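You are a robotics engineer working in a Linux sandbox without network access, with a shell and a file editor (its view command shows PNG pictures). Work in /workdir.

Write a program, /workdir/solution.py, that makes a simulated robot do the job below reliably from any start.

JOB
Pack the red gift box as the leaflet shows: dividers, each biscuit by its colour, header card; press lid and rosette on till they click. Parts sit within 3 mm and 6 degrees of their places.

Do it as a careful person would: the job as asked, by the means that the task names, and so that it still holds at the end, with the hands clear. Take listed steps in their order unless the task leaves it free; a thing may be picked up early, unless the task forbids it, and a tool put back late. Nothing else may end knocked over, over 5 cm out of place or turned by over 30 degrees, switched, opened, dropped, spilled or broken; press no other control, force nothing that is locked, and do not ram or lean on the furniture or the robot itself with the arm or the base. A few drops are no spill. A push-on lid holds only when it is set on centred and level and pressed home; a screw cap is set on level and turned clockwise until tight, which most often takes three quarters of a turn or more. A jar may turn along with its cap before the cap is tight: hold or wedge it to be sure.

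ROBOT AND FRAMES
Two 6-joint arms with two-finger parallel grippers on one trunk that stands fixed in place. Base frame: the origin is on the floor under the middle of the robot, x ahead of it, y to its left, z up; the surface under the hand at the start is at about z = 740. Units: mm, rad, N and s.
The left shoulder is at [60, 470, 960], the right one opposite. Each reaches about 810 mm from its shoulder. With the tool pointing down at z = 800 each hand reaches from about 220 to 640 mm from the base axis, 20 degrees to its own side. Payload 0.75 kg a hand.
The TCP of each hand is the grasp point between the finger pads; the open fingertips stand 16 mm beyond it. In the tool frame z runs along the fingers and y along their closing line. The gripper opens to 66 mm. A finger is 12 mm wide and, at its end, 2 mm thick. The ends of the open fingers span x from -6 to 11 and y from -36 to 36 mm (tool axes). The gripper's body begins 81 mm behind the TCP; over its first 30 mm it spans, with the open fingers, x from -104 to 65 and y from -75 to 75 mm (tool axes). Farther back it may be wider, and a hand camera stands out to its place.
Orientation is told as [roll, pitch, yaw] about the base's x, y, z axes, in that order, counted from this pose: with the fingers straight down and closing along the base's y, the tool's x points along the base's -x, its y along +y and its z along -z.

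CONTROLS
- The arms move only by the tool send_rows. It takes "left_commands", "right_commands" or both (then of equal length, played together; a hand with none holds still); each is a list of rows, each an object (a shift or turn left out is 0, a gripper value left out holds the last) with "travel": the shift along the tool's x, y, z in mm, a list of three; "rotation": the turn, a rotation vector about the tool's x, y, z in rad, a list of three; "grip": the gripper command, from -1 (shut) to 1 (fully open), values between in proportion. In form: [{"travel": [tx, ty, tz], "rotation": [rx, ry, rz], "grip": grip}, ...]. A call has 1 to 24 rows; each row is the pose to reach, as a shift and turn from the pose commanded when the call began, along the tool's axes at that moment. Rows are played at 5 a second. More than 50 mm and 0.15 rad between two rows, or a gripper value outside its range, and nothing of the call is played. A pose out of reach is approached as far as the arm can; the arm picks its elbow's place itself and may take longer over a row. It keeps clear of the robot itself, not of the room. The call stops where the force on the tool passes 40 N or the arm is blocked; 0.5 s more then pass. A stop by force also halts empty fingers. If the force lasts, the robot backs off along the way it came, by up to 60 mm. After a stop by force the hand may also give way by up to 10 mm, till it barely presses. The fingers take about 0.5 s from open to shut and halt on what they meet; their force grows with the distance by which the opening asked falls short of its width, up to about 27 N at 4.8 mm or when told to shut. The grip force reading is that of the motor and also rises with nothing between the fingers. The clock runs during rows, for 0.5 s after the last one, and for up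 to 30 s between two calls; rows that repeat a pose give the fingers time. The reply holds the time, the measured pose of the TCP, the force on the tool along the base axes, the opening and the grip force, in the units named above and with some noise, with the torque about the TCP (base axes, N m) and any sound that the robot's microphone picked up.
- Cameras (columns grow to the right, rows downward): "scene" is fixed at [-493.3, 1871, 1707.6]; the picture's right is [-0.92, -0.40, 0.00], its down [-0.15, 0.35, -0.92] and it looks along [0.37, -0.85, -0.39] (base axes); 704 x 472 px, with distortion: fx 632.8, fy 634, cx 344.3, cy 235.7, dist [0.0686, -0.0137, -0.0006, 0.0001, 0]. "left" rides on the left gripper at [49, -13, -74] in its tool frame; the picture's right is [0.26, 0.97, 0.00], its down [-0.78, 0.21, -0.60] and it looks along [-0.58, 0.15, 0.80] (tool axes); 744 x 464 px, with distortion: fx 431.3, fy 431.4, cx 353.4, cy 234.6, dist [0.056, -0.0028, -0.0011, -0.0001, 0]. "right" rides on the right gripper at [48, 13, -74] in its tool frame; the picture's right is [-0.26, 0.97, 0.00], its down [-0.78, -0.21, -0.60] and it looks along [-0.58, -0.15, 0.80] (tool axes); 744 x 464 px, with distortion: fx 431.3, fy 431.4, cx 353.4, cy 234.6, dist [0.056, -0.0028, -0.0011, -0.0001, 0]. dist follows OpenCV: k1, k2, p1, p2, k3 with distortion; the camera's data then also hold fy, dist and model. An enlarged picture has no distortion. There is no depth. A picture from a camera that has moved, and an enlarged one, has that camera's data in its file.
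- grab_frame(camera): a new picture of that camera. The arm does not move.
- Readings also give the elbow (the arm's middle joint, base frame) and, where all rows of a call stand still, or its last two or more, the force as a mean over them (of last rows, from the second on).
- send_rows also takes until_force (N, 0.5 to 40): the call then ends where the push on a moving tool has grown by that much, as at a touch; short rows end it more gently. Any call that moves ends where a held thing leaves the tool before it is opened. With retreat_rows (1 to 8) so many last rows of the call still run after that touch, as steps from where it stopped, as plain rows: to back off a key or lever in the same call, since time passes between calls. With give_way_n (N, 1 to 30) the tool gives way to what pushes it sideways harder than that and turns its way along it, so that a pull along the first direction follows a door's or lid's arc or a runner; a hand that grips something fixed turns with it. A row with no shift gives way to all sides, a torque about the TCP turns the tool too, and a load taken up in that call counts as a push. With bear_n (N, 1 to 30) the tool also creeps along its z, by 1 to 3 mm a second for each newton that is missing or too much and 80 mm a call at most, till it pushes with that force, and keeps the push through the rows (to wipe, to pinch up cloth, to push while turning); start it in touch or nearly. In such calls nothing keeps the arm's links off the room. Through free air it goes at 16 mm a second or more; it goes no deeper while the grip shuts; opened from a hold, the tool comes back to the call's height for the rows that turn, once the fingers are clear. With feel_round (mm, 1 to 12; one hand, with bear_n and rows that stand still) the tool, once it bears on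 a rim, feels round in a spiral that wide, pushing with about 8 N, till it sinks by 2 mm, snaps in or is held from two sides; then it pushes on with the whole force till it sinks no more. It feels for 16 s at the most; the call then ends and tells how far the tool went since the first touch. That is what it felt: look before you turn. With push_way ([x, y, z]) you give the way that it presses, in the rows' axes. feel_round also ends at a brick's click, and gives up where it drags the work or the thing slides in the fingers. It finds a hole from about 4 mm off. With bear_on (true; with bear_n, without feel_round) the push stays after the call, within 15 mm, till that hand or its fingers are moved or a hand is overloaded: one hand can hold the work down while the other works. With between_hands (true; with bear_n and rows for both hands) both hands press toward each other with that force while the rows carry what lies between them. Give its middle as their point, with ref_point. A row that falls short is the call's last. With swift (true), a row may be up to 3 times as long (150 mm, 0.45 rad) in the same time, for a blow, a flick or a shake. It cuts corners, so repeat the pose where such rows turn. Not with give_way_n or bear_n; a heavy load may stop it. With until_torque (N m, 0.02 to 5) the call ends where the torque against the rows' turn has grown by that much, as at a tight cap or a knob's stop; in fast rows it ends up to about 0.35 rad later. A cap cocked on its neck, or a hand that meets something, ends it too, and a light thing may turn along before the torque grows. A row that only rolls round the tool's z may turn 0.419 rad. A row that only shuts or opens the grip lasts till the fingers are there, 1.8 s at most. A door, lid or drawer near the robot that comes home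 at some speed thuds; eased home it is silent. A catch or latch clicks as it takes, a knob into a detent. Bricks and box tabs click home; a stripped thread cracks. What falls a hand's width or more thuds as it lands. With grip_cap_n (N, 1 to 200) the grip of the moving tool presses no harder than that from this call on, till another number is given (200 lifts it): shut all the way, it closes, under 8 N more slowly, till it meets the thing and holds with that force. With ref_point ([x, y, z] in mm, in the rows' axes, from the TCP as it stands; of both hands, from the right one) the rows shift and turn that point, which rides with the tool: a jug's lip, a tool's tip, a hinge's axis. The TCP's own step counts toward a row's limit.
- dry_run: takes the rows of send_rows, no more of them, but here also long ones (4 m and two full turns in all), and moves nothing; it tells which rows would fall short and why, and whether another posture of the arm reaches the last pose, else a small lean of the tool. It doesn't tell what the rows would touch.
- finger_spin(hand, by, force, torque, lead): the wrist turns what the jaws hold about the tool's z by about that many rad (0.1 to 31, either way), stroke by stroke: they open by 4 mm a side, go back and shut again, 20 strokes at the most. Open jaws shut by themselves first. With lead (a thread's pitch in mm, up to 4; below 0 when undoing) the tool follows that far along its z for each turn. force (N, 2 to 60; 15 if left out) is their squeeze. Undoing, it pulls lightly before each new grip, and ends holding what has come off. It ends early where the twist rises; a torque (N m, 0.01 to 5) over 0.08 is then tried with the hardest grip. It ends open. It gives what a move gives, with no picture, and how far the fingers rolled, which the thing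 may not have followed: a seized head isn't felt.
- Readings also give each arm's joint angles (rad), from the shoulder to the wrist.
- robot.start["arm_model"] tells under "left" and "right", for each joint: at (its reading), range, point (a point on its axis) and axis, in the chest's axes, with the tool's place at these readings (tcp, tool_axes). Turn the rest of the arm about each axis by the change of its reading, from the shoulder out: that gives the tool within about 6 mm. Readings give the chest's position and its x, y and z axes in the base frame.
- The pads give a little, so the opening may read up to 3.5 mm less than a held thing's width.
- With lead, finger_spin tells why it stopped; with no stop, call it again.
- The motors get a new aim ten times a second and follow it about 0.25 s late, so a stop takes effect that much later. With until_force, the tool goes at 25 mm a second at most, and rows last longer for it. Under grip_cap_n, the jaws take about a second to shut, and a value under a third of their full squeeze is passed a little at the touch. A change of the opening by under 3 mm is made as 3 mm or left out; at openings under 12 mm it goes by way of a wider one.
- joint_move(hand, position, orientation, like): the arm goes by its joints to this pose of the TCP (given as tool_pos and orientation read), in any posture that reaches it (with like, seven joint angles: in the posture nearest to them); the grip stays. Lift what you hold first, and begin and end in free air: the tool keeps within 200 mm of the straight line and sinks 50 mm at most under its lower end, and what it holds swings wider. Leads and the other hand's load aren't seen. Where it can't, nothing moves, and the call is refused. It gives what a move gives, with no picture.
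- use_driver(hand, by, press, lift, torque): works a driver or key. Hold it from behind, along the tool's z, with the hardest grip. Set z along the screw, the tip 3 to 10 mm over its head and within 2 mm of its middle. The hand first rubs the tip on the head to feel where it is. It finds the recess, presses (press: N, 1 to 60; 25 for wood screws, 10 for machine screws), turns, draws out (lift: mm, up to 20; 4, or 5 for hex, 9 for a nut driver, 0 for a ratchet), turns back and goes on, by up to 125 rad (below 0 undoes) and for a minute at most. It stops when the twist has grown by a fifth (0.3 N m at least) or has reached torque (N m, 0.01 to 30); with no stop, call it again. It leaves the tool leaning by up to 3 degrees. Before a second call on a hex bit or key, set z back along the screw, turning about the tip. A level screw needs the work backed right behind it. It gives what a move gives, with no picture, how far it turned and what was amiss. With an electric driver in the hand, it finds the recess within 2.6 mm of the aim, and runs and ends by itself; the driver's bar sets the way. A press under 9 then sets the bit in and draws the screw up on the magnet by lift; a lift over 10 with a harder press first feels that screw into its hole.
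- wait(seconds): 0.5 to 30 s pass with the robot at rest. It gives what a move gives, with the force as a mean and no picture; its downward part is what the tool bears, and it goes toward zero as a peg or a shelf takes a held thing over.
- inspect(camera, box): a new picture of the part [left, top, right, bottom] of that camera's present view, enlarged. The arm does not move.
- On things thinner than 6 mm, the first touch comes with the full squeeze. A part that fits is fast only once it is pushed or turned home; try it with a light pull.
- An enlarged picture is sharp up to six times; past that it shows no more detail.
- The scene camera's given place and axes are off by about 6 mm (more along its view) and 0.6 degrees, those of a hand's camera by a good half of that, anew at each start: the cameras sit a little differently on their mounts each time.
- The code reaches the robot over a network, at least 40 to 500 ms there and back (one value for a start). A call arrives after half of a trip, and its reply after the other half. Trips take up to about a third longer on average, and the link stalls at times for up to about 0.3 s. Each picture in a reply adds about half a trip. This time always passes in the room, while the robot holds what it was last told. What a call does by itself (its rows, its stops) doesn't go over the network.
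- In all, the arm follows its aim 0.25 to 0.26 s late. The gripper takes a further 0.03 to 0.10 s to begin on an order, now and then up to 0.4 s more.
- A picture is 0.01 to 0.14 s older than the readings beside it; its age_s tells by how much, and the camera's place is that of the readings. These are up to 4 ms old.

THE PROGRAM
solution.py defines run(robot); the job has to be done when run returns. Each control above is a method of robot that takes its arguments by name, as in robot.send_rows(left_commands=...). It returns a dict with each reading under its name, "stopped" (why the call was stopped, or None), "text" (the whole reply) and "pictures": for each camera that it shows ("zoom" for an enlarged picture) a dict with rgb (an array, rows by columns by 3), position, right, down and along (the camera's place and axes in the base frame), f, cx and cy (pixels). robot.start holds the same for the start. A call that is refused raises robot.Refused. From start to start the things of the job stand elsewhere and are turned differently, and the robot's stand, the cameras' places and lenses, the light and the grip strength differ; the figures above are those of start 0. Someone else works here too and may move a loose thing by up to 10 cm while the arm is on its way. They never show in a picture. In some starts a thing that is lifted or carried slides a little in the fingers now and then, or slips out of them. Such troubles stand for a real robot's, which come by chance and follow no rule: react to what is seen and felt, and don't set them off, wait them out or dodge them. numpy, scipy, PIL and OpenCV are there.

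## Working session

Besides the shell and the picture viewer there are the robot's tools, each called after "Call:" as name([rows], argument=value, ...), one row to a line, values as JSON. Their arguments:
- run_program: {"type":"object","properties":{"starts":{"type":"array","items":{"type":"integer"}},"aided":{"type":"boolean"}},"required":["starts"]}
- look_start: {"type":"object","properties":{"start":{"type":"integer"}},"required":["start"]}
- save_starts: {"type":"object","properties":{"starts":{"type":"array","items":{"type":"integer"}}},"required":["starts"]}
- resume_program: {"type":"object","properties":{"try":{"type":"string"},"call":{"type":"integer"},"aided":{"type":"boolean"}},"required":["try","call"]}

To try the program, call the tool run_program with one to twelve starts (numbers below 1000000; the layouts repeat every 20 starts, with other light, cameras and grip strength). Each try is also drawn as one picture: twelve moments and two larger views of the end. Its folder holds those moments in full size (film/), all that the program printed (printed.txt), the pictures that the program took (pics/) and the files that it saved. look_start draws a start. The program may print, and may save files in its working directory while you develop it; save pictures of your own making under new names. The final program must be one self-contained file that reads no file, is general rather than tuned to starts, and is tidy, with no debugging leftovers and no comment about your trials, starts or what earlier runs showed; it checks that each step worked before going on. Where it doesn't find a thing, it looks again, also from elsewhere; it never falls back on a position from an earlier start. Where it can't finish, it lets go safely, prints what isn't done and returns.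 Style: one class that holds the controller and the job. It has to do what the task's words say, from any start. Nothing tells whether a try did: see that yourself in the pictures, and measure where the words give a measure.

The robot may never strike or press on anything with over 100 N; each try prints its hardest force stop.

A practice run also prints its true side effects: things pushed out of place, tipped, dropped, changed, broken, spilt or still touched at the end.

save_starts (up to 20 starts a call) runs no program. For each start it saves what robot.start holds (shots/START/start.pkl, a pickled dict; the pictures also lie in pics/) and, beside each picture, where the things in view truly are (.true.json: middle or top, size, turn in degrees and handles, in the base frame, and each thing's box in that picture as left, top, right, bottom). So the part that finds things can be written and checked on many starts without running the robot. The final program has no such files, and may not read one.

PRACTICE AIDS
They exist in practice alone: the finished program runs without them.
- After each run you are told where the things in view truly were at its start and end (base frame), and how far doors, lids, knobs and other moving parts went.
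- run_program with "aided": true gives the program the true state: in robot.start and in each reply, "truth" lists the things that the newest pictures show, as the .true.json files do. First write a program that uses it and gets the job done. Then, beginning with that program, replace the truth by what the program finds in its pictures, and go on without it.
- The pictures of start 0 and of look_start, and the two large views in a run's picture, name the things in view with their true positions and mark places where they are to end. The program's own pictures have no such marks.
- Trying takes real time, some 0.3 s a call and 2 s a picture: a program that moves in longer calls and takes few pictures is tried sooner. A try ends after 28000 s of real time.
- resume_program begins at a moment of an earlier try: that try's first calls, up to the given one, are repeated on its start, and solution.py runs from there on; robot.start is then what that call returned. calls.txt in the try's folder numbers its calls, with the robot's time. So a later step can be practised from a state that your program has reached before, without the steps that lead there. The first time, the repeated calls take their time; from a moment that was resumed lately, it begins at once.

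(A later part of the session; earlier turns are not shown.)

```bash
cd /workdir && cat src/job1.py
```

```text
# ---------------------------------------------------------------- the controller and the job

ARM_DOUBT = np.r_[0.015, 0.008, 0.01, 0.04, 0.04, 0.04, 8, 8, 4, 2.5, 2.5, 5, [0.005] * 3]
FLEX = np.r_[[0.7] * 3, [0.0025] * 3]
READING = np.r_[[0.25] * 3, [0.0007] * 3]
BOX_STATE, THING_STATE = slice(42, 45), slice(45, 51)
TIPS = pose((4.0, 0.0, 16.0))
FULL_OPENING = 66.0
HOVER = 45.0
SLIPS = sorted((np.array([along, 0, out, 0, pitch, 0]) for along in (0, 14, -14, 28, -28) for out in (0, 8)
                for pitch in (0, 0.15, -0.15, 0.3, -0.3)), key=lambda slip: np.abs(slip) @ (1, 0, 2, 0, 90, 0))[1:]
CORNERS = np.array(list(itertools.product((1, -1), repeat=3)))


class GiftBoxPacker:
    """Packs the gift box. Poses are true ones in the base frame, unless they are called read."""

    def __init__(self, robot):
        self.robot = robot
        self.left, self.right = self.arms = make_arm(robot.start, "left", 0), make_arm(robot.start, "right", 21)
        self.state = np.zeros(51)
        self.doubt = np.diag(np.r_[ARM_DOUBT, FLEX, ARM_DOUBT, FLEX, 25, 25, 0.08, np.ones(6)] ** 2)
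        self.box_guess = self.leaflet = self.focus = None
        self.steps, self.things, self.album, self.surveys = leaflet_steps(), [], [], 0
        self.take(robot.start)

    # ------------------------------------------------------------ readings and belief

    def take(self, reply):
        """Notes a reply's readings. What was known of an arm's flex fades as the arm moves on."""
        for arm in self.arms:
            joints = backward(arm, read_pose(reply, arm.name), np.inf)
            moved = 0.0 if arm.joints is None else np.sum(np.abs(joints - arm.joints))
            if moved > 0.004:
                kept = np.exp(-moved)
                self.state[arm.flex] *= kept
                self.doubt[arm.flex] *= kept
                self.doubt[:, arm.flex] *= kept
                self.doubt[arm.flex, arm.flex] += np.diag((1 - kept ** 2) * FLEX ** 2 + READING ** 2)
            arm.joints, arm.gap = joints, reply[arm.name + "_finger_gap"]
        return reply

    def other(self, arm):
        return self.left if arm is self.right else self.right

    def tool(self, arm, joints=None, state=None):
        joints = arm.joints if joints is None else joints
        state = self.state if state is None else state
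        return shifted(forward(arm, joints + state[arm.offsets]), state[arm.shift]) @ twist(state[arm.flex])

    def mount(self, arm, state=None):
        return arm.mount @ twist((self.state if state is None else state)[arm.mounting])

    def box(self, state=None):
        x, y, yaw = (self.state if state is None else state)[BOX_STATE]
        return self.box_guess @ pose((x, y, 0), about(Z, yaw))

    def joints_for(self, arm, tool, reach=WRIST_REACH):
        """The readings at which the tool truly has this pose, or None."""
        joints = backward(arm, shifted(tool @ inverse(twist(self.state[arm.flex])), -self.state[arm.shift]), reach)
        if joints is None:
            return None
        joints = joints - self.state[arm.offsets]
        within = np.all(joints > arm.limits[:, 0] + 0.08) and np.all(joints < arm.limits[:, 1] - 0.08)
        return joints if within and joints[4] > 0.2 and abs(joints[3]) < 2.0 else None

    # ------------------------------------------------------------ moving

    def synchronise(self, arm):
        """Makes the commanded pose known, by commanding one outright. For free air only."""
        aim = forward(arm, arm.joints + sag(arm, arm.joints))
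        angles = Rotation.from_matrix(aim[:3, :3] @ DOWN).as_euler("xyz")
        self.take(self.robot.joint_move(hand=arm.name, position=aim[:3, 3].tolist(), orientation=angles.tolist()))
        arm.aim, arm.stopped = aim, False

    def play(self, arm, commands, **options):
        """Sends joint commands as rows. Tells whether they all ran."""
        aims = [arm.aim]
        for aim in (forward(arm, command) for command in commands):
            last, step = aims[-1], difference(aim, aims[-1])
            count = int(max(np.linalg.norm(step[:3]) / 48, np.linalg.norm(step[3:]) / 0.14)) + 1
            aims += [blend(last, aim, (i + 1) / count) for i in range(count)]
        for first in range(1, len(aims), 24):
            batch = aims[first:first + 24]
            steps = [inverse(arm.aim) @ aim for aim in batch]
            rows = [{"travel": step[:3, 3].tolist(), "rotation": turn_vector(step).tolist()} for step in steps]
            reply = self.take(self.robot.send_rows(**{arm.name + "_commands": rows}, **options))
            if reply["stopped"] or "out of reach" in reply["text"]:
                arm.aim, arm.stopped = forward(arm, arm.joints + sag(arm, arm.joints)), True
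                return False
            arm.aim = batch[-1]
        return True

    def follow(self, arm, waypoints, pace=30.0, free=True):
        """Moves through joint angles, pace mm a row. Each command leads its joint by the joint's friction."""
        path = [arm.joints]
        for goal in waypoints:
            change = jacobian(arm, (path[-1] + goal) / 2) @ (goal - path[-1])
            count = max(1.1 * np.linalg.norm(change[:3]) / pace, 1.15 * np.linalg.norm(change[3:]) / 0.11,
                        np.max(np.abs(goal - path[-1])) / 0.11)
            path += list(np.linspace(path[-1], goal, int(count) + 2)[1:])
        path.insert(-1, 0.2 * path[-2] + 0.8 * path[-1]) if len(path) > 2 else None
        commands, way, since = [], np.zeros(6), path[0].copy()
        for before, joints in zip(path, path[1:]):
            now = np.where(np.abs(joints - before) > 1e-4, np.sign(joints - before), way)
            since, way = np.where(now != way, before, since), now
            run = np.abs(joints - since)
            lead = np.where(way > 0, *arm.lead) * np.where(run < 5e-4, 0, 0.8 + 0.2 * np.minimum(run / 0.01, 1))
            commands.append(joints + sag(arm, joints) + lead)
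        goal = path[-1]
        if not self.play(arm, commands + [commands[-1]] * 2 + [goal + sag(arm, goal) + arm.lead.mean(0)]):
            return False
        if free:
            change = np.clip(0.3 * (goal - arm.joints), -0.002, 0.002) * (run > 0.002)
            arm.lead += change * np.array([way > 0, way < 0])
        return True

    def slide(self, arm, goal, pace=15.0, free=True):
        """Moves the tool along a straight line."""
        start = self.tool(arm)
        count = int(np.linalg.norm(difference(goal, start) * (1, 1, 1, 150, 150, 150)) / pace) + 1
        path = [self.joints_for(arm, blend(start, goal, (i + 1) / count), WRIST_REACH + 4) for i in range(count)]
        if any(joints is None for joints in path):
            raise RuntimeError(f"the {arm.name} arm cannot reach along its way")
        return self.follow(arm, path, 1.2 * pace, free)

    def settle(self, arm, goal, side=0.5, height=1.5, yaw=0.004, tilt=0.015, free=True):
        """Corrects the tool's pose till it is within these bounds, sparing the joints that stick the most."""
        bounds = np.array([side, side, height, tilt, tilt, yaw])
        for _ in range(7):
            error = difference(goal, self.tool(arm)) / bounds
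            if np.max(np.abs(error)) < 1:
                return True
            slopes = jacobian(arm, arm.joints) / bounds[:, None]
            for used in ([0, 3, 4, 5], [0, 1, 3, 4, 5], [0, 1, 2, 3, 4, 5]):
                step, part = np.zeros(6), slopes[:, used]
                step[used] = np.linalg.solve(part.T @ part + np.eye(len(used)) / 0.04 ** 2, part.T @ error)
                if np.max(np.abs(error - slopes @ step)) < 0.6:
                    break
            if not self.follow(arm, [arm.joints + step], 10.0, free):
                return False
        return np.max(np.abs(difference(goal, self.tool(arm)) / bounds)) < 2

    def set_opening(self, arm, gap, **options):
        grip = float(np.clip(2 * gap / FULL_OPENING - 1, -1, 1))
        self.take(self.robot.send_rows(**{arm.name + "_commands": [{"grip": grip}]}, **options))

    # ------------------------------------------------------------ keeping clear

    def walls(self):
        """Blocks round the box's walls and its pocket for the card."""
        box, (half_x, half_y), wall, height = self.box(), BOX.half, BOX.wall / 2, BOX.height
        return [*(block(box, (wall, half_y, height), (side * (half_x - wall), 0, 0)) for side in (1, -1)),
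                *(block(box, (half_x, wall, height), (0, side * (half_y - wall), 0)) for side in (1, -1)),
                block(box, (8, 39, BOX.pocket_top), (half_x + 8, 0, 0))]

    def obstacles(self, without=None):
        """Blocks round the table and all that is known to stand on it."""
        blocks = [block(pose(), (2000, 2000, 100), (0, 0, TABLE - 100))]
        blocks += [block(arm.base, (75, 75, 100), (0, 0, -50)) for arm in self.arms]
        blocks.append(block(self.left.base, (215, 620, 30), (-80, -470, -155)))
        if self.box_guess is not None:
            blocks += self.walls()
            if self.leaflet is None:
                blocks.append(block(self.box() @ pose((105, 0, 0), about(Y, LEAFLET.lean)), (60, 340, 200), (60, 0, 150)))
            else:
                blocks.append(block(self.leaflet, (60, LEAFLET.half_width + 8, 200), (57, 0, 150)))
        return blocks + [block(self.where(thing), thing.kind.half) for thing in self.things
                         if thing is not without and thing.arm is None]

    def body(self, arm):
        """Points on the hand and on what it holds, in the tool's frame."""
        if arm.held is None:
            return hand_points(arm.gap)
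        x, y, z = arm.held.kind.half
        rim = [wire((x, y, level), (x, -y, level), (-x, -y, level), (-x, y, level), (x, y, level)) for level in (z, -z)]
        return np.vstack([hand_points(arm.gap), carry(TIPS @ arm.held.pose, np.vstack(rim))])

    def apart(self, arm, joints, body):
        """How much room the other arm leaves at these joint angles."""
        other = self.other(arm)
        theirs = arm_points(other, other.joints)
        return min(cdist(arm_points(arm, joints), theirs).min() - 70,
                   cdist(carry(self.tool(arm, joints), body), theirs).min() - 35)

    def room(self, arm, joints, body, blocks):
        return min(self.apart(arm, joints, body), clearance(carry(self.tool(arm, joints), body), blocks))

    def route(self, arm, goal, margin=25.0):
        """Joint angles to pass on the way to the goal, so that the hand keeps clear; or None."""
        body, blocks = self.body(arm), self.obstacles()
        ends = [arm.joints, goal]
        rooms = [self.room(arm, joints, body, blocks) for joints in ends]
        places = [self.tool(arm, joints)[:3, 3] for joints in ends]

        def clear(first, second):
            for joints in np.linspace(first, second, int(np.max(np.abs(second - first) * (1, 1, 1, .4, .4, .25)) / 0.03) + 2):
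                place = self.tool(arm, joints)[:3, 3]
                needed = min(margin, *(room - 2 + 0.2 * np.linalg.norm(place - end) for room, end in zip(rooms, places)))
                if self.room(arm, joints, body, blocks) < needed:
                    return False
            return True

        def drawn(joints, rise, back):
            tool = self.tool(arm, joints)
            inward = unit((arm.base[:3, 3] - tool[:3, 3]) * (1, 1, 0))
            return self.joints_for(arm, shifted(tool, rise * Z + back * inward))

        if clear(*ends):
            return [goal]
        for rise, back in ((30, 10), (60, 20), (100, 40), (60, 100), (150, 80), (120, 200), (200, 200)):
            first, last = (drawn(joints, rise, back) for joints in ends)
            for vias in ([first], [last], [first, last]):
                way = [arm.joints, *vias, goal]
                if all(joints is not None for joints in vias) and all(map(clear, way, way[1:])):
                    return way[1:]
        return None

    def go(self, arm, tool):
        """Takes the tool to a pose through free air."""
        if arm.stopped:
            self.synchronise(arm)
        goal = self.joints_for(arm, tool, WRIST_REACH + 3)
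        if goal is None:
            raise RuntimeError(f"the {arm.name} arm cannot reach its goal")
        way = self.route(arm, goal) if self.apart(arm, goal, self.body(arm)) > 10 else None
        if way is None:
            self.park(self.other(arm))
            way = self.route(arm, goal)
        if way is None:
            raise RuntimeError(f"the {arm.name} arm finds no clear way")
        arm.parked = False
        if not self.follow(arm, way, 25.0 if arm.held else 32.0):
            raise RuntimeError(f"the {arm.name} arm met something on its way")

    def park(self, arm):
        if not arm.parked:
            arm.parked = True
            self.go(arm, pose((340, arm.side * 420, TABLE + 220), hand_axes(0.0)))
            arm.parked = True

    # ------------------------------------------------------------ looking

    def snap(self, arm, points=None):
        """A picture of the hand's camera; with points, enlarged on them."""
        height, width = arm.lens.rgb.shape[:2]
        frame = np.array([0, 0, width, height])
        if points is not None:
            pixels = project(arm.lens, carry(inverse(self.tool(arm) @ self.mount(arm)), points))
            low, high = (np.clip(bound, 0, frame[2:]) for bound in (pixels.min(0), pixels.max(0)))
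            size = frame[2:] * np.clip(np.max((high - low + 30) / frame[2:]), 0.3, 1.0)
            corner = np.clip((low + high - size) / 2, 0, frame[2:] - size)
            frame = np.r_[corner, corner + size]
        reply = self.robot.inspect(camera=arm.name, box=[int(value) for value in frame])
        view = make_view(reply["pictures"]["zoom"], arm.balance)
        view.arm, view.joints, view.gap = arm, arm.joints, arm.gap
        view.camera = self.tool(arm) @ self.mount(arm)
        return view

    def camera(self, view, state=None):
        return self.tool(view.arm, view.joints, state) @ self.mount(view.arm, state)

    def vantage(self, arm, target, distance, azimuth, slant, aside=0.45, margin=30.0):
        """A tool pose whose camera sees the target about this far away, towards this azimuth and this far off the vertical.

        The target appears aside of the fingers' direction by that angle.
        """
        body, blocks = self.body(arm), self.obstacles()
        eye = self.mount(arm)[:3, 3]
        options = itertools.product((0, 0.25, -0.25, 0.5, -0.5, 0.9, -0.9, 1.4, -1.4), (0, 0.15, -0.15, 0.3, -0.3, 0.5, 0.7),
                                    (1, 1.15, 1.35, 1.6))
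        for swing, lean, scale in sorted(options, key=lambda o: o[0] ** 2 + 4 * o[1] ** 2 + 3 * (o[2] - 1) ** 2):
            axes = hand_axes(azimuth + swing, slant + lean - aside)
            ahead = eye * (1, 0, 1) + scale * distance * np.array([-np.sin(aside), 0, np.cos(aside)])
            tool = pose(target - axes @ ahead, axes)
            joints = self.joints_for(arm, tool, WRIST_REACH - 8)
            sight_line = np.linspace(carry(tool, eye), target, 16)[:-5]
            if joints is not None and self.room(arm, joints, body, blocks) > margin and clearance(sight_line, blocks) > 20:
                return tool
        return None

    def bearing(self, arm, place):
        offset = np.asarray(place)[:2] - arm.base[:2, 3]
        return np.arctan2(offset[1], offset[0])

    def loosen_box(self):
        """The box has some play between its blocks, so a touch may move it."""
        self.doubt[BOX_STATE, BOX_STATE] += np.diag(np.square((1.0, 1.0, 0.006)))

    def adopt(self, result):
        self.state, self.doubt = result.values, result.doubt
        thing, change = self.focus, twist(self.state[THING_STATE])
        if thing is not None:
            thing.pose = change @ thing.pose if thing.arm else thing.pose @ change
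        self.state[THING_STATE] = 0

    # ------------------------------------------------------------ calibration

    def calibrate_camera(self, arm):
        """Finds the camera's place on the hand from the fingers, and its colour cast from the table."""
        views = []
        for gap in (36.0, FULL_OPENING):
            self.set_opening(arm, gap)
            views.append(self.snap(arm))
        result = fit(lambda state: [(view, finger_outline(view.gap), inverse(self.mount(arm, state))) for view in views],
                     self.state, self.doubt, (12, 8, 5, 3, 1.5, 0.7))
        if result.hits[:, 0].min() < 45:
            return False
        self.adopt(result)
        self.doubt[arm.mounting, arm.mounting] += np.diag(np.r_[[0.15] * 3, [0.002] * 3] ** 2)
        arm.balance = arm.balance * white_balance(views[-1].rgb)
        return True

    def sight_box(self, view, reaches):
        """Corrects the belief by the box's outline in a picture. Tells whether it was seen."""
        result = fit(lambda state: [(view, box_outline, inverse(self.camera(view, state)) @ self.box(state))],
                     self.state, self.doubt, reaches)
        seen = result.hits[0, 0] > max(50, 0.45 * result.expected[0, 0]) and result.strain < 60
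        if seen:
            self.adopt(result)
            view.camera = self.camera(view)
        return seen

    def find_box(self):
        """Looks where the first pictures show most red, then from place to place, till the box's outline fits."""
        views = [make_view(picture) for picture in self.robot.start["pictures"].values()]
        for view in views:
            view.camera = view.read
        arm = self.right
        for place in (spot_box(views)[0][:2, 3], (450, -100), (450, 100), (450, -300), (600, 0), (300, 0)):
            for _ in range(2):
                tool = self.vantage(arm, np.r_[place, TABLE + 30], 340, 0.4, 0.5)
                if tool is None:
                    break
                self.go(arm, tool)
                view = self.snap(arm)
                self.box_guess, score = spot_box([view])
                if score > 0.45 and self.sight_box(view, (20, 12, 8, 4, 2, 1)):
                    return
                place, self.box_guess = self.box_guess[:2, 3], None
                if score < 0.1:
                    break
        raise RuntimeError("the box was not found")

    def calibrate_arm(self, arm):
        """Finds the errors of the arm's readings by looking at the box from several sides."""
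        middle = carry(self.box(), (0, 0, 30))
        seen = 0
        for swing, slant, distance in ((0, 0.5, 320), (0.9, 0.4, 270), (-0.9, 0.4, 270), (-0.4, 0.9, 260), (0.4, 0.3, 220),
                                       (0.4, 0.8, 300), (-0.5, 0.5, 320), (0, 0.6, 260)):
            tool = self.vantage(arm, middle, distance, self.bearing(arm, middle) - arm.side * swing, slant)
            if tool is not None:
                self.go(arm, tool)
                view = self.snap(arm)
                self.album.append(view)
                seen += self.sight_box(view, (25, 16, 10, 6, 3, 1.5, 1) if seen < 3 else (8, 4, 2, 1))
            if seen == 5:
                return
        if seen < 3:
            raise RuntimeError(f"the {arm.name} arm could not be calibrated")

    def prepare(self):
        for arm in self.arms:
            self.synchronise(arm)
        for arm in self.arms:
            self.park(arm)
            for yaw in (0.6, -0.6, 1.2, None):
                if self.calibrate_camera(arm):
                    break
                if yaw is None:
                    raise RuntimeError(f"the {arm.name} camera does not show its fingers")
                self.go(arm, pose((380, arm.side * 300, TABLE + 200), hand_axes(yaw, -0.2)))
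        self.find_box()
        for arm in (self.right, self.left):
            self.calibrate_arm(arm)
            self.park(arm)
        for view in self.album:
            view.camera = self.camera(view)
        self.leaflet = spot_leaflet(self.album, self.box())
```

```bash
cd /workdir && cat src/job2.py src/job3.py src/job4.py
```

```text
    # ------------------------------------------------------------ finding the parts

    def where(self, thing, state=None):
        """A thing's pose. That of a held one is kept relative to the fingertips, that of a packed one to the box."""
        state = self.state if state is None else state
        change = twist(state[THING_STATE]) if thing is self.focus else np.eye(4)
        if thing.arm:
            return self.tool(thing.arm, state=state) @ TIPS @ change @ thing.pose
        return (self.box(state) if thing.packed else np.eye(4)) @ thing.pose @ change

    def attend(self, thing, spread):
        """Takes a thing's pose into the belief, with this doubt about it."""
        self.focus = thing
        self.doubt[THING_STATE] = self.doubt[:, THING_STATE] = 0
        self.doubt[THING_STATE, THING_STATE] = np.diag(np.square(spread))

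    def outline(self, thing):
        """A thing's outline, without what walls and dividers hide and without yellow before yellow."""
        frame, walls = self.where(thing), self.walls()
        dividers = [block(self.where(other), np.add(other.kind.half, 2.0)) for other in self.things
                    if other is not thing and other.kind in DIVIDERS]

        def visible(eye):
            edges = thing.kind.outline(thing, eye)
            rays = carry(frame, eye), carry(frame, np.vstack([edge.points for edge in edges]))
            hidden = crossed(*rays, walls, -3.0) | crossed(*rays, dividers, 200.0 if thing.kind in DIVIDERS else -3.0)
            for edge, part in zip(edges, np.split(hidden, np.cumsum([len(edge.points) for edge in edges]))):
                thin(edge, ~part)
            return edges
        return visible

    def sight(self, thing, views, reaches, guesses=()):
        """Corrects the belief by the outlines of a thing, the box and its dividers. Tells whether the thing was seen.

        The guesses are changes of the thing's pose that are tried where it is not seen as expected.
        """
        shown = [thing] + [other for other in self.things if other is not thing and other.packed and other.kind in DIVIDERS]

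        def layout(state):
            frames = [self.where(other, state) for other in shown] + [self.box(state)]
            cameras = [inverse(self.camera(view, state)) for view in views]
            return [(view, outline, into @ frame) for outline, frame in zip(outlines, frames) for view, into in zip(views, cameras)]

        for guess in (np.zeros(6), *guesses):
            self.state[THING_STATE] = guess
            outlines = [self.outline(other) for other in shown] + [box_outline]
            result = fit(layout, self.state, self.doubt, reaches)
            hits, expected = result.hits[:len(views)].sum(0), result.expected[:len(views)].sum(0)
            if hits[0] >= max(15, 0.45 * expected[0]) and np.all(hits >= 0.35 * expected - 1.5) and result.strain < 70:
                self.adopt(result)
                return True
        self.state[THING_STATE] = 0
        return False

    def overlook(self, arm, place, swing=0.0):
        """A picture from high over a place on the table, or None."""
        tool = self.vantage(arm, np.r_[place[:2], TABLE + 20], 340, self.bearing(arm, place) + swing, 0.3)
        if tool is None or self.route(arm, self.joints_for(arm, tool)) is None:
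            return None
        self.go(arm, tool)
        view = self.snap(arm)
        self.sight_box(view, (5, 2.5, 1))
        return view

    def spot(self, kind, views, area):
        """Things of a kind that lie loose in an area: not in the box and not on the leaflet."""
        taken = [block(self.box(), (*BOX.half, 100)), block(self.leaflet, (150, LEAFLET.half_width, 300), (140, 0, 0))]
        return [Record(kind=kind, colour=colour, pose=pose((*frame[:2, 3], TABLE + kind.rest), frame[:3, :3]),
                       arm=None, lodged=False, packed=False)
                for frame, colour in kind.spot(views, area, kind) if clearance(frame[:3, 3][None], taken) > 8]

    def survey(self):
        """Looks over the whole table, each time from other sides, and notes the loose parts anew."""
        swing, views = (0.0, 0.35, -0.35, 0.7, -0.7)[self.surveys % 5], []
        self.surveys += 1
        for arm in self.arms:
            self.park(self.other(arm))
            self.set_opening(arm, FULL_OPENING, grip_cap_n=200)
            for x, y in ((300, 60), (280, 230), (280, 400), (360, 520), (540, 470), (520, 240)):
                views.append(self.overlook(arm, (x, arm.side * y), swing))
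        views, found = [view for view in views if view is not None], []
        kept = [thing for thing in self.things if thing.packed]
        for thing in [*(thing for kind in KINDS for thing in self.spot(kind, views, TABLE_TOP)), *self.things]:
            others = [block(other.pose, other.kind.half) for other in found]
            if not thing.packed and clearance(thing.pose[None, :3, 3], others) > 12:
                found.append(thing)
        self.things, self.focus = kept + found, None

    # ------------------------------------------------------------ planning

    def effort(self, arm, tips, opening, blocks):
        """What speaks against working with the fingertips at this pose; infinite without reach or room."""
        tool = tips @ inverse(TIPS)
        low, high = (self.joints_for(arm, shifted(tool, rise * Z), WRIST_REACH - 3) for rise in (0, HOVER))
        if low is None or high is None:
            return np.inf
        room = clearance(carry(tool, hand_points(opening)), blocks)
        if room < 1.5:
            return np.inf
        return (low[5] / 2.5) ** 2 + low[3] ** 2 + 0.1 / low[2] ** 2 + 3 / room

    def plan(self, thing, source, target):
        """The easiest way for one arm to take a thing from one pose to another, or None."""
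        kind, blocks, plans = thing.kind, self.obstacles(thing), []
        packing = self.over_box(target)
        ends = ((target, kind.set if packing else kind.taken, kind.parting, 26.0 * (packing and kind is BISCUIT)),
                (source, kind.taken, kind.opening, 0.0))
        for arm, (grasp, cost) in itertools.product(self.arms, kind.grasps):
            frames = []
            for frame, yaws, opening, rise in ends:
                options = [frame @ pose(axes=about(Z, yaw)) for yaw in yaws]
                efforts = [self.effort(arm, shifted(option, rise * Z) @ grasp, opening, blocks) for option in options]
                cost += min(efforts)
                if cost == np.inf:
                    break
                frames.append(options[np.argmin(efforts)])
            else:
                place = inverse(self.box()) @ frames[0]
                plans.append(Record(cost=cost, arm=arm, thing=thing, grasp=grasp, source=frames[1], place=place))
        return min(plans, key=lambda plan: plan.cost, default=None)

    def over_box(self, frame):
        return np.all(np.abs(carry(inverse(self.box()), frame[:3, 3])[:2]) < np.add(BOX.half, (20, 0)))

    # ------------------------------------------------------------ taking and setting

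    def corners(self, thing, frame=None):
        return carry(self.where(thing) if frame is None else frame, CORNERS * thing.kind.half)

    def observe(self, arm, frame):
        """Turns the other hand's camera on a face of a flat part that will have this pose."""
        other, place = self.other(arm), carry(frame, 25 * Z)
        facing = frame[:3, 0] * np.sign(frame[:3, 0] @ (place - other.base[:3, 3]))
        tool = self.vantage(other, place, 220, np.arctan2(facing[1], facing[0]), 0.9, 0.33)
        if tool is None:
            raise RuntimeError(f"the {other.name} hand finds no place to watch from")
        if np.max(np.abs(difference(tool, self.tool(other)) * (1, 1, 1, 200, 200, 200))) > 35:
            self.go(other, tool)

    def watch(self, arm, thing, reaches, guesses=()):
        """Measures a thing at the box, from both hands."""
        box = carry(self.box(), CORNERS * (*BOX.half, 0) + BOX.height * Z)
        views = [self.snap(self.other(arm), np.vstack([box, self.corners(thing)])), self.snap(arm)]
        return self.sight(thing, views, reaches, guesses)

    def miss(self, thing, place):
        """How far the thing's corners lie from where they belong: sideways, and upward."""
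        error = self.corners(thing) - self.corners(thing, self.box() @ place)
        return np.linalg.norm(error[:, :2], axis=1).max(), error[:, 2].max()

    def pick(self, plan):
        arm, thing, kind = plan.arm, plan.thing, plan.thing.kind
        thing.pose, thing.lodged, thing.packed = plan.source, thing.packed, False

        def goal(rise=0.0):
            return shifted(self.where(thing) @ plan.grasp @ inverse(TIPS), rise * Z)

        self.set_opening(arm, FULL_OPENING)
        self.go(arm, goal(HOVER))
        self.attend(thing, kind.loose)
        if not self.sight(thing, [self.snap(arm)], (10, 6, 3, 1.5, 1)):
            raise RuntimeError(f"the {kind.name} is not where it was")
        self.set_opening(arm, kind.opening)
        above = kind.half[2] - plan.grasp[2, 3] + 4
        self.slide(arm, goal(above))
        self.settle(arm, goal(above), 1.0, 2.5, 0.015)
        self.slide(arm, goal(), 8.0)
        self.settle(arm, goal(), 0.6, 1.2, 0.008)
        self.set_opening(arm, 0.0, grip_cap_n=kind.squeeze)
        held = inverse(self.tool(arm) @ TIPS) @ self.where(thing)
        thing.pose, thing.arm, thing.lodged, arm.held = pose(held[:3, 3] * (1, 0, 1), plan.grasp[:3, :3].T), arm, False, thing
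        self.slide(arm, shifted(self.tool(arm), HOVER * Z), 10.0, free=False)
        self.check_grip(arm)

    def check_grip(self, arm):
        if not arm.held.kind.width - 4 < arm.gap < arm.held.kind.width + 4:
            raise RuntimeError(f"the {arm.held.kind.name} is not between the fingers")

    def release(self, arm, opening):
        thing = arm.held
        thing.pose, thing.arm, arm.held = self.where(thing), None, None
        self.set_opening(arm, opening)

    def set_down(self, arm, place):
        """Sets the part down outside the box; the place is given in the box's frame."""
        goal = self.box() @ place @ inverse(TIPS @ arm.held.pose)
        self.go(arm, shifted(goal, HOVER * Z))
        self.slide(arm, goal, 8.0, free=False)
        self.release(arm, arm.held.kind.opening)
        self.slide(arm, shifted(self.tool(arm), HOVER * Z), 10.0)

    def insert(self, arm, place):
        """Sets a flat part into its slot; the place is given in the box's frame."""
        thing, kind = arm.held, arm.held.kind

        def goal(rise=0.0):
            return shifted(self.box() @ place @ inverse(TIPS @ thing.pose), rise * Z)

        def sinks(*rises):
            """Tells whether the part goes down to the last of these heights, upright and level."""
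            for rise in rises:
                if not self.slide(arm, goal(rise), 2.5, free=False) or difference(self.tool(arm), goal(rise))[2] > 8:
                    return False
            self.loosen_box()
            self.attend(thing, (1, 0.4, 1.5, 0.02, 0.04, 0.01))
            seen = self.watch(arm, thing, (8, 4, 2, 1))
            error = six_of(inverse(shifted(self.box() @ place, rises[-1] * Z)) @ self.where(thing))
            print('   sinks', rises[-1], seen, six(error))
            return seen and np.all(np.abs(error) < (2.2, 2.5, 6.0, 0.03, 0.08, 0.025))

        self.go(arm, goal(kind.entry + 12))
        self.observe(arm, self.box() @ place)
        for _ in range(8):
            thing.lodged = False
            self.attend(thing, (3, 0.4, 3, 0.015, 0.06, 0.01))
            if not self.watch(arm, thing, (10, 6, 3, 1.5, 0.8), SLIPS):
                raise RuntimeError(f"the {kind.name} is not seen in the hand")
            self.slide(arm, goal(kind.entry + 3), 6.0)
            self.settle(arm, goal(kind.entry + 3), 1.0, 2.5, 0.008)
            self.watch(arm, thing, (2, 1, 0.7))
            self.settle(arm, goal(kind.entry + 3), 0.6, 2.5, 0.006)
            if sinks(kind.entry - 3, kind.entry - 7, kind.entry - 14):
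                thing.lodged = True
                if sinks(8, 0):
                    break
            self.slide(arm, goal(kind.entry + 12), 6.0, free=False)
            self.loosen_box()
        else:
            raise RuntimeError(f"the {kind.name} does not go in")
        self.release(arm, kind.parting)
        self.slide(arm, shifted(self.tool(arm), HOVER * Z), 10.0)
        thing.pose, thing.packed = place, True
        self.attend(thing, (0.6, 0.3, 3, 0.03, 0.03, 0.006))
        self.loosen_box()
        self.set_opening(arm, FULL_OPENING)
        self.watch(arm, thing, (6, 3, 1.5, 0.8))
        thing.pose, self.focus = place, None

    def lower(self, arm, place):
        """Lets a biscuit down into its cell as far as the fingers have room, and lets it go."""
        thing, kind = arm.held, arm.held.kind

        def goal(rise=0.0):
            return shifted(self.box() @ place @ inverse(TIPS @ thing.pose), rise * Z)

        self.go(arm, goal(kind.entry + 10))
        self.attend(thing, (3, 0.3, 1.5, 0.01, 0.02, 0.01))
        if not self.sight(thing, [self.snap(arm)], (8, 5, 3, 1.5, 0.8)):
            raise RuntimeError(f"the {kind.name} is not seen in the hand")
        fingers, blocks = hand_points(kind.parting), self.obstacles()
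        drop = next(rise for rise in range(40) if rise == 39 or clearance(carry(goal(rise), fingers), blocks) > 1.0)
        print('   drop', drop)
        self.slide(arm, goal(kind.entry - 3))
        self.settle(arm, goal(kind.entry - 3), 0.8, 3, 0.02, 0.03)
        self.slide(arm, goal(drop), 6.0)
        self.sight(thing, [self.snap(arm)], (2, 1, 0.7))
        self.settle(arm, goal(drop), 0.5, 1.5, 0.02, 0.03, free=False)
        self.release(arm, kind.parting)
        self.slide(arm, shifted(self.tool(arm), HOVER * Z), 10.0)
        thing.pose, thing.packed = place, True
        self.attend(thing, (3, 3, 0.3, 0.01, 0.01, 0.01))
        self.set_opening(arm, FULL_OPENING, grip_cap_n=200)
        self.sight(thing, [self.snap(arm)], (6, 3, 1.5, 0.8))

    # ------------------------------------------------------------ the job

    def stopovers(self, step):
        """Poses at which a part can be set down and taken anew: a slot that is still empty, or a bare spot."""
        kind = step.kind
        if kind in DIVIDERS:
            return [self.box() @ other.place for other in self.steps
                    if other.kind is kind and other.thing is None and other is not step]
        for arm in self.arms:
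            self.set_opening(arm, FULL_OPENING, grip_cap_n=200)
        views = [self.overlook(arm, (350, arm.side * 70)) for arm in self.arms]
        spots = bare_spots([view for view in views if view], ((390, 0), (130, 220)), kind.half[0] + 12)
        blocks = self.obstacles()[1:]
        return [pose((*spot[:2], TABLE + kind.half[2] + 2)) for spot in spots if clearance(spot[None], blocks) > kind.half[0] + 15]

    def choose(self, step):
        """The easiest plan that takes a loose part to the step's place, or else to a stopover; or None."""
        def easiest(target):
            plans = [self.plan(thing, self.where(thing), target) for thing in things]
            return min(filter(None, plans), key=lambda plan: plan.cost, default=None)

        things = [thing for thing in self.things if thing.kind is step.kind and thing.colour == step.colour
                  and not any(thing is other.thing for other in self.steps)]
        target = self.box() @ step.place
        direct = easiest(target)
        if direct or not things:
            return direct
        relays = []
        for stopover in self.stopovers(step):
            second = self.plan(things[0], stopover, target)
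            first = second and easiest(stopover)
            if first:
                relays.append((first.cost + second.cost, first))
            if len(relays) == 6:
                break
        return min(relays, key=lambda relay: relay[0], default=(0, None))[1]

    def accomplish(self, step):
        for _ in range(4):
            plan = self.choose(step)
            if plan is None:
                self.survey()
                continue
            self.pick(plan)
            if not self.over_box(self.box() @ plan.place):
                self.set_down(plan.arm, plan.place)
            else:
                (self.lower if step.kind is BISCUIT else self.insert)(plan.arm, plan.place)
            if np.linalg.norm((plan.place - step.place)[:3, 3]) < 1:
                step.thing = plan.thing
                return
        raise RuntimeError(f"no {step.kind.name} was found within reach")
```

```bash
cd /workdir && cat tmp/hooks.py tmp/build.py tmp/off.py tmp/sub.py tmp/mg.py; ls runs | tail -30
```

```text
# ======== development hooks
import io, pickle, time, traceback, os, sys
np.set_printoptions(precision=2, suppress=True, linewidth=200)
DEV = Record(n=0, calls=0, views=[], job=None, t=0.0, truth=None, quiet=False)
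_print = print
def print(*a, **k):
    if DEV.job is None: return _print(*a, **k)
    with open('dev.txt', 'a') as f: _print(*a, **k, file=f)
def draw(view, res=None):
    im = np.clip(view.rgb, 0, 255).astype(np.uint8)[:, :, ::-1].copy()
    for i, (v, outline, placed) in enumerate(res.items if res else []):
        if v is not view: continue
        for e in outline(inverse(placed)[:3, 3]):
            for p in project(v, carry(placed, e.points)):
                if abs(p).max() < 3000: cv2.circle(im, tuple(int(a) for a in p * 8), 6, (255, 255, 0), -1, cv2.LINE_AA, 3)
        for p, e in zip(res.matches[i].pixels, res.errors[i]):
            cv2.circle(im, tuple(int(a) for a in p * 8), 9, (0, 255, 0) if abs(e) < 1.2 else (255, 0, 255), -1, cv2.LINE_AA, 3)
    return im[::-1, ::-1]
_fit = fit
def fit(*a, **k):
    r = _fit(*a, **k)
    vs = []
    for v, _, _ in r.items:
        if not any(v is w for w in vs): vs.append(v)
    f = sys._getframe(1); who = f.f_code.co_name + '<' + f.f_back.f_code.co_name
    if DEV.job is not None:
        for v in vs: cv2.imwrite('fit_%03d.jpg' % v.n, draw(v, r), [1, 85])
    DEV.fit = 'v%s %d/%d rest %d/%d s%.0f' % (getattr(vs[0], 'n', -1), r.hits[:len(vs),0].sum(), r.expected[:len(vs),0].sum(), r.hits[len(vs):,0].sum(), r.expected[len(vs):,0].sum(), r.strain) + ' %d%%' % (100*np.min((r.hits[:len(vs)].sum(0)+1.5)/(r.expected[:len(vs)].sum(0)+1e-3)))
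    if not DEV.quiet and not who.startswith('sight<') and not who.endswith('overlook'): print('   fit', who, DEV.fit)
    return r
class Spy:
    def __init__(s, robot): s._r = robot; s.start = robot.start; s.Refused = robot.Refused
    def __getattr__(s, name):
        def call(**k):
            r = getattr(s._r, name)(**k); DEV.calls += 1; DEV.t = r.get('t', DEV.t)
            if r.get('truth'): DEV.truth = r['truth']
            DEV.last = r
            if r.get('stopped') or any(w in r['text'].lower() for w in ('sound', 'click', 'thud', 'short', 'hear')): print('   call', DEV.calls, name, 'stopped:', r.get('stopped'), '|', ' '.join(l for l in r['text'].splitlines() if not l.startswith(('left_', 'right_', 'chest', 't:')))[:300])
            return r
        return call
_snap = GiftBoxPacker.snap
def snap(self, arm, *a, **k):
    v = _snap(self, arm, *a, **k); v.n = DEV.n; DEV.n += 1
    if DEV.job is not None:
        cv2.imwrite('view_%03d.png' % v.n, np.clip(v.rgb / arm.balance, 0, 255).round().astype(np.uint8)[:, :, ::-1])
        DEV.views.append(dict(n=v.n, arm=arm.name, joints=v.joints, gap=v.gap, focal=v.focal, centre=v.centre, balance=arm.balance, camera=v.camera,
                              call=DEV.calls, who=sys._getframe(1).f_code.co_name, truth=DEV.truth, state=dump(self)))
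    return v
GiftBoxPacker.snap = snap
def wrap(name, after):
    f = getattr(GiftBoxPacker, name, None)
    if f is None: return
    def g(self, *a, **k):
        c = DEV.calls; r = f(self, *a, **k)
        if DEV.job is not None: after(self, r, DEV.calls - c, *a, **k)
        return r
    setattr(GiftBoxPacker, name, g)
def six(d): return '[%.1f %.1f %.1f | %.1f %.1f %.1f]' % (*d[:3], *np.degrees(d[3:]))
def force(arm): return np.round(DEV.last.get(arm.name + '_ft_force', [0, 0, 0]), 0)
if 1: wrap('settle', lambda s, r, n, arm, goal, *a, **k: print('   settle', n, r, six(difference(s.tool(arm), goal))))
wrap('slide', lambda s, r, n, arm, goal, *a, **k: print('   slide', r, six(difference(s.tool(arm), goal)), force(arm), 'gap %.1f' % arm.gap, 'call', DEV.calls))
wrap('sight', lambda s, r, n, t, *a, **k: print('   sight', r, DEV.fit, 'in box', six(six_of(inverse(s.box()) @ s.where(t))), 'in hand ' + six(difference(t.pose, inverse(DEV.plan.grasp))) if t.arm and hasattr(DEV, 'plan') else ''))
_pick = GiftBoxPacker.pick
def pick(self, plan):
    DEV.plan = plan; g = plan.grasp
    print('PICK', plan.thing.kind.name, plan.thing.colour, plan.arm.name, 'cost %.1f' % plan.cost, 'at', plan.source[:2, 3], 'offset', g[1, 3], 'tilt %.2f' % np.arccos(-g[2, 2]), 'call', DEV.calls, 'view', DEV.n)
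    return _pick(self, plan)
GiftBoxPacker.pick = pick
def show(job):
    B = inverse(job.box())
    print('box', job.box()[:2, 3], 'leaflet', (B @ job.leaflet)[:2, 3], '%.0f' % np.degrees(yaw_of(B @ job.leaflet)))
    print(' '.join('%s(%.0f %.0f %.0f)' % (t.colour or t.kind.name[:5], *job.where(t)[:2, 3], np.degrees(yaw_of(job.where(t)))) for t in job.things))
def dump(job):
    d = {k: v for k, v in vars(job).items() if k not in ('robot', 'album')}
    lens = [(a.lens.rgb, a.lens.free) for a in job.arms]
    for a in job.arms: a.lens.rgb = a.lens.free = None
    try:
        f = io.BytesIO(); p = pickle.Pickler(f); p.persistent_id = lambda o: o.name if any(o is k for k in KINDS) else None
        p.dump(d); return f.getvalue()
    finally:
        for a, l in zip(job.arms, lens): a.lens.rgb, a.lens.free = l
def restore(job, blob):
    u = pickle.Unpickler(io.BytesIO(blob)); u.persistent_load = lambda n: [k for k in KINDS if k.name == n][0]
    vars(job).update(u.load()); job.album = []
    old = getattr(job, 'steps', []); job.steps = leaflet_steps()
    for a, b in zip(old, job.steps):
        b.thing = getattr(a, 'thing', None)
        if getattr(a, 'done', False): b.thing = min((t for t in job.things if t.packed and t.kind is b.kind), key=lambda t: np.linalg.norm((t.pose - b.place)[:3, 3]))
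    for a in job.arms: a.lens.rgb = np.zeros((464, 744, 3), np.uint8)
wrap('survey', lambda s, r, n: show(s))
def steps(job, upto=99):
    for i, step in enumerate(job.steps[:upto]):
        if step.thing is None: job.accomplish(step); mark(job, 'step%d' % i)
MARKS = {}
def mark(job, name):
    MARKS[name] = (DEV.calls, dump(job)); print('== mark', name, 'call', DEV.calls, 't %.0f' % DEV.t, 'view', DEV.n, 'cpu %.0f' % time.process_time())
def dev_run(robot, body, resume=None):
    if resume:
        job = GiftBoxPacker.__new__(GiftBoxPacker); job.robot = Spy(robot)
        DEV.calls, blob = pickle.load(open('/workdir/runs/%s/log.pkl' % resume[0], 'rb'))[1][resume[1]]; restore(job, blob); DEV.job = job
    else: job = DEV.job = GiftBoxPacker(Spy(robot))
    try: body(job)
    except Exception as e: print(''.join('  %s:%d\n' % (f.name, f.lineno) for f in traceback.extract_tb(e.__traceback__)), repr(e)); _print('EXC', repr(e)[:150])
    pickle.dump((DEV.views, MARKS), open('log.pkl', 'wb'))
    print('calls', DEV.calls, 'views', DEV.n, 'cpu %.0f' % time.process_time())
import sys,glob
parts=['geo','vis','things','arm']+sorted(f[13:-3] for f in glob.glob('/workdir/src/job*.py'))
s=''.join(open(f'/workdir/src/{p}.py').read() for p in parts)
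if len(sys.argv)>1:
    s+=open('/workdir/tmp/hooks.py').read()
    for f in sys.argv[1:]:
        s+='\n'+(open(f).read() if f.endswith('.py') else f)+'\n'
compile(s,'solution.py','exec')
open('/workdir/solution.py','w').write(s)
print(len(s.splitlines()),'lines')
# offline helpers: load a dev run
import subprocess,glob,json
_p=['geo','vis','things','arm']+sorted(f[13:-3] for f in glob.glob('/workdir/src/job*.py'))
exec(compile(''.join(open(f'/workdir/src/{p}.py').read() for p in _p)+open('/workdir/tmp/hooks.py').read(),'lib','exec'))
_d=open('/workdir/tmp/dev.py').read()
exec(_d[_d.index('def sheet'):_d.index('def views_of')]); exec(_d[_d.index('def ortho'):_d.index('def box_model')])
def load(run):
    V,M=pickle.load(open(f'/workdir/runs/{run}/log.pkl','rb')); return V,M
def job_at(blob):
    job=GiftBoxPacker.__new__(GiftBoxPacker); restore(job,blob); job.album=[]; return job
def get_view(run,d,job):
    rgb=cv2.imread(f'/workdir/runs/{run}/view_%03d.png'%d['n'])[:,:,::-1].astype(np.float32)*np.float32(d['balance']); rgb=np.minimum(rgb,np.float32(255*min(d['balance'])))
    v=Record(rgb=rgb,free=free_of_robot(rgb),focal=d['focal'],centre=d['centre'],arm=getattr(job,d['arm']),joints=d['joints'],gap=d['gap'],n=d['n'],camera=d['camera'])
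    return v
def move_to(job,v):
    r={}
    for a in job.arms:
        T=forward(a,v.joints if a is v.arm else a.joints); r[a.name+'_tool_pos']=T[:3,3]; r[a.name+'_orientation']=Rotation.from_matrix(T[:3,:3]@DOWN).as_euler('xyz'); r[a.name+'_finger_gap']=v.gap if a is v.arm else a.gap
    job.take(r); v.camera=job.camera(v)
def album(run,first=4):
    V,M=load(run); job=job_at(V[4]['state']); out=[]; seen={'left':0,'right':0}; q=DEV.quiet; DEV.quiet=True
    for d in V[4:]:
        v=get_view(run,d,job); move_to(job,v)
        if d['n']==4: job.box_guess=spot_box([v])[0]
        seen[d['arm']]+=job.sight_box(v,(25,16,10,6,3,1.5,1) if seen[d['arm']]<3 else (12,8,4,2,1)); v.camera=job.camera(v); out.append(v)
    st=job.state.copy()
    for a in job.arms: st[a.flex]=0
    for v in out: v.camera=job.camera(v,st)
    DEV.quiet=q
    return job,[v for v in out if v.n>=first],V
def up(im): return np.clip(im,0,255).astype(np.uint8).transpose(1,0,2)[::-1,::-1,::-1].copy()
def sub(f,a,b,n=1):
    s=open(f).read(); assert s.count(a)>=1,(f,a); open(f,'w').write(s.replace(a,b) if n==0 else s.replace(a,b,n))
def cut(f,a,b,new):
    s=open(f).read(); i=s.index(a); j=s.index(b,i+1) if b else len(s); open(f,'w').write(s[:i]+new+s[j:])
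import sys,cv2,numpy as np,os
# mg.py cols width rundir n1 n2 ... (fit overlay if there is one; prefix v for the plain view)
cols,w,run=int(sys.argv[1]),int(sys.argv[2]),sys.argv[3]; o=[]
for a in sys.argv[4:]:
    plain=a[0]=='v'; a=a.lstrip('v'); r=[int(x) for x in a.split('-')]
    for n in range(r[0],r[-1]+1):
        f='runs/%s/fit_%03d.jpg'%(run,n)
        if os.path.exists(f) and not plain: im=cv2.imread(f)
        else:
            im=cv2.imread('runs/%s/view_%03d.png'%(run,n))
            if im is None: continue
            im=im[::-1,::-1]
        im=cv2.resize(im,(w,int(w*.62)),interpolation=cv2.INTER_AREA); cv2.putText(im,str(n),(4,16),0,0.55,(255,128,0),2); o.append(im)
while len(o)%cols: o.append(o[0]*0)
cv2.imwrite('tmp/a.jpg',np.vstack([np.hstack(o[i:i+cols]) for i in range(0,len(o),cols)]),[1,88])
002_start1
003_start1
004_start1
005_start1
006_start1
007_start2
007_start4
007_start7
008_start1
008_start7
009_start0
009_start12
009_start13
009_start17
009_start6
009_start7
010_start3
011_start3
012_start3
013_start3
014_start3
015_start3
016_start3
017_start3
018_start3
019_start3
020_start3
021_start3
022_start3
023_start3
```

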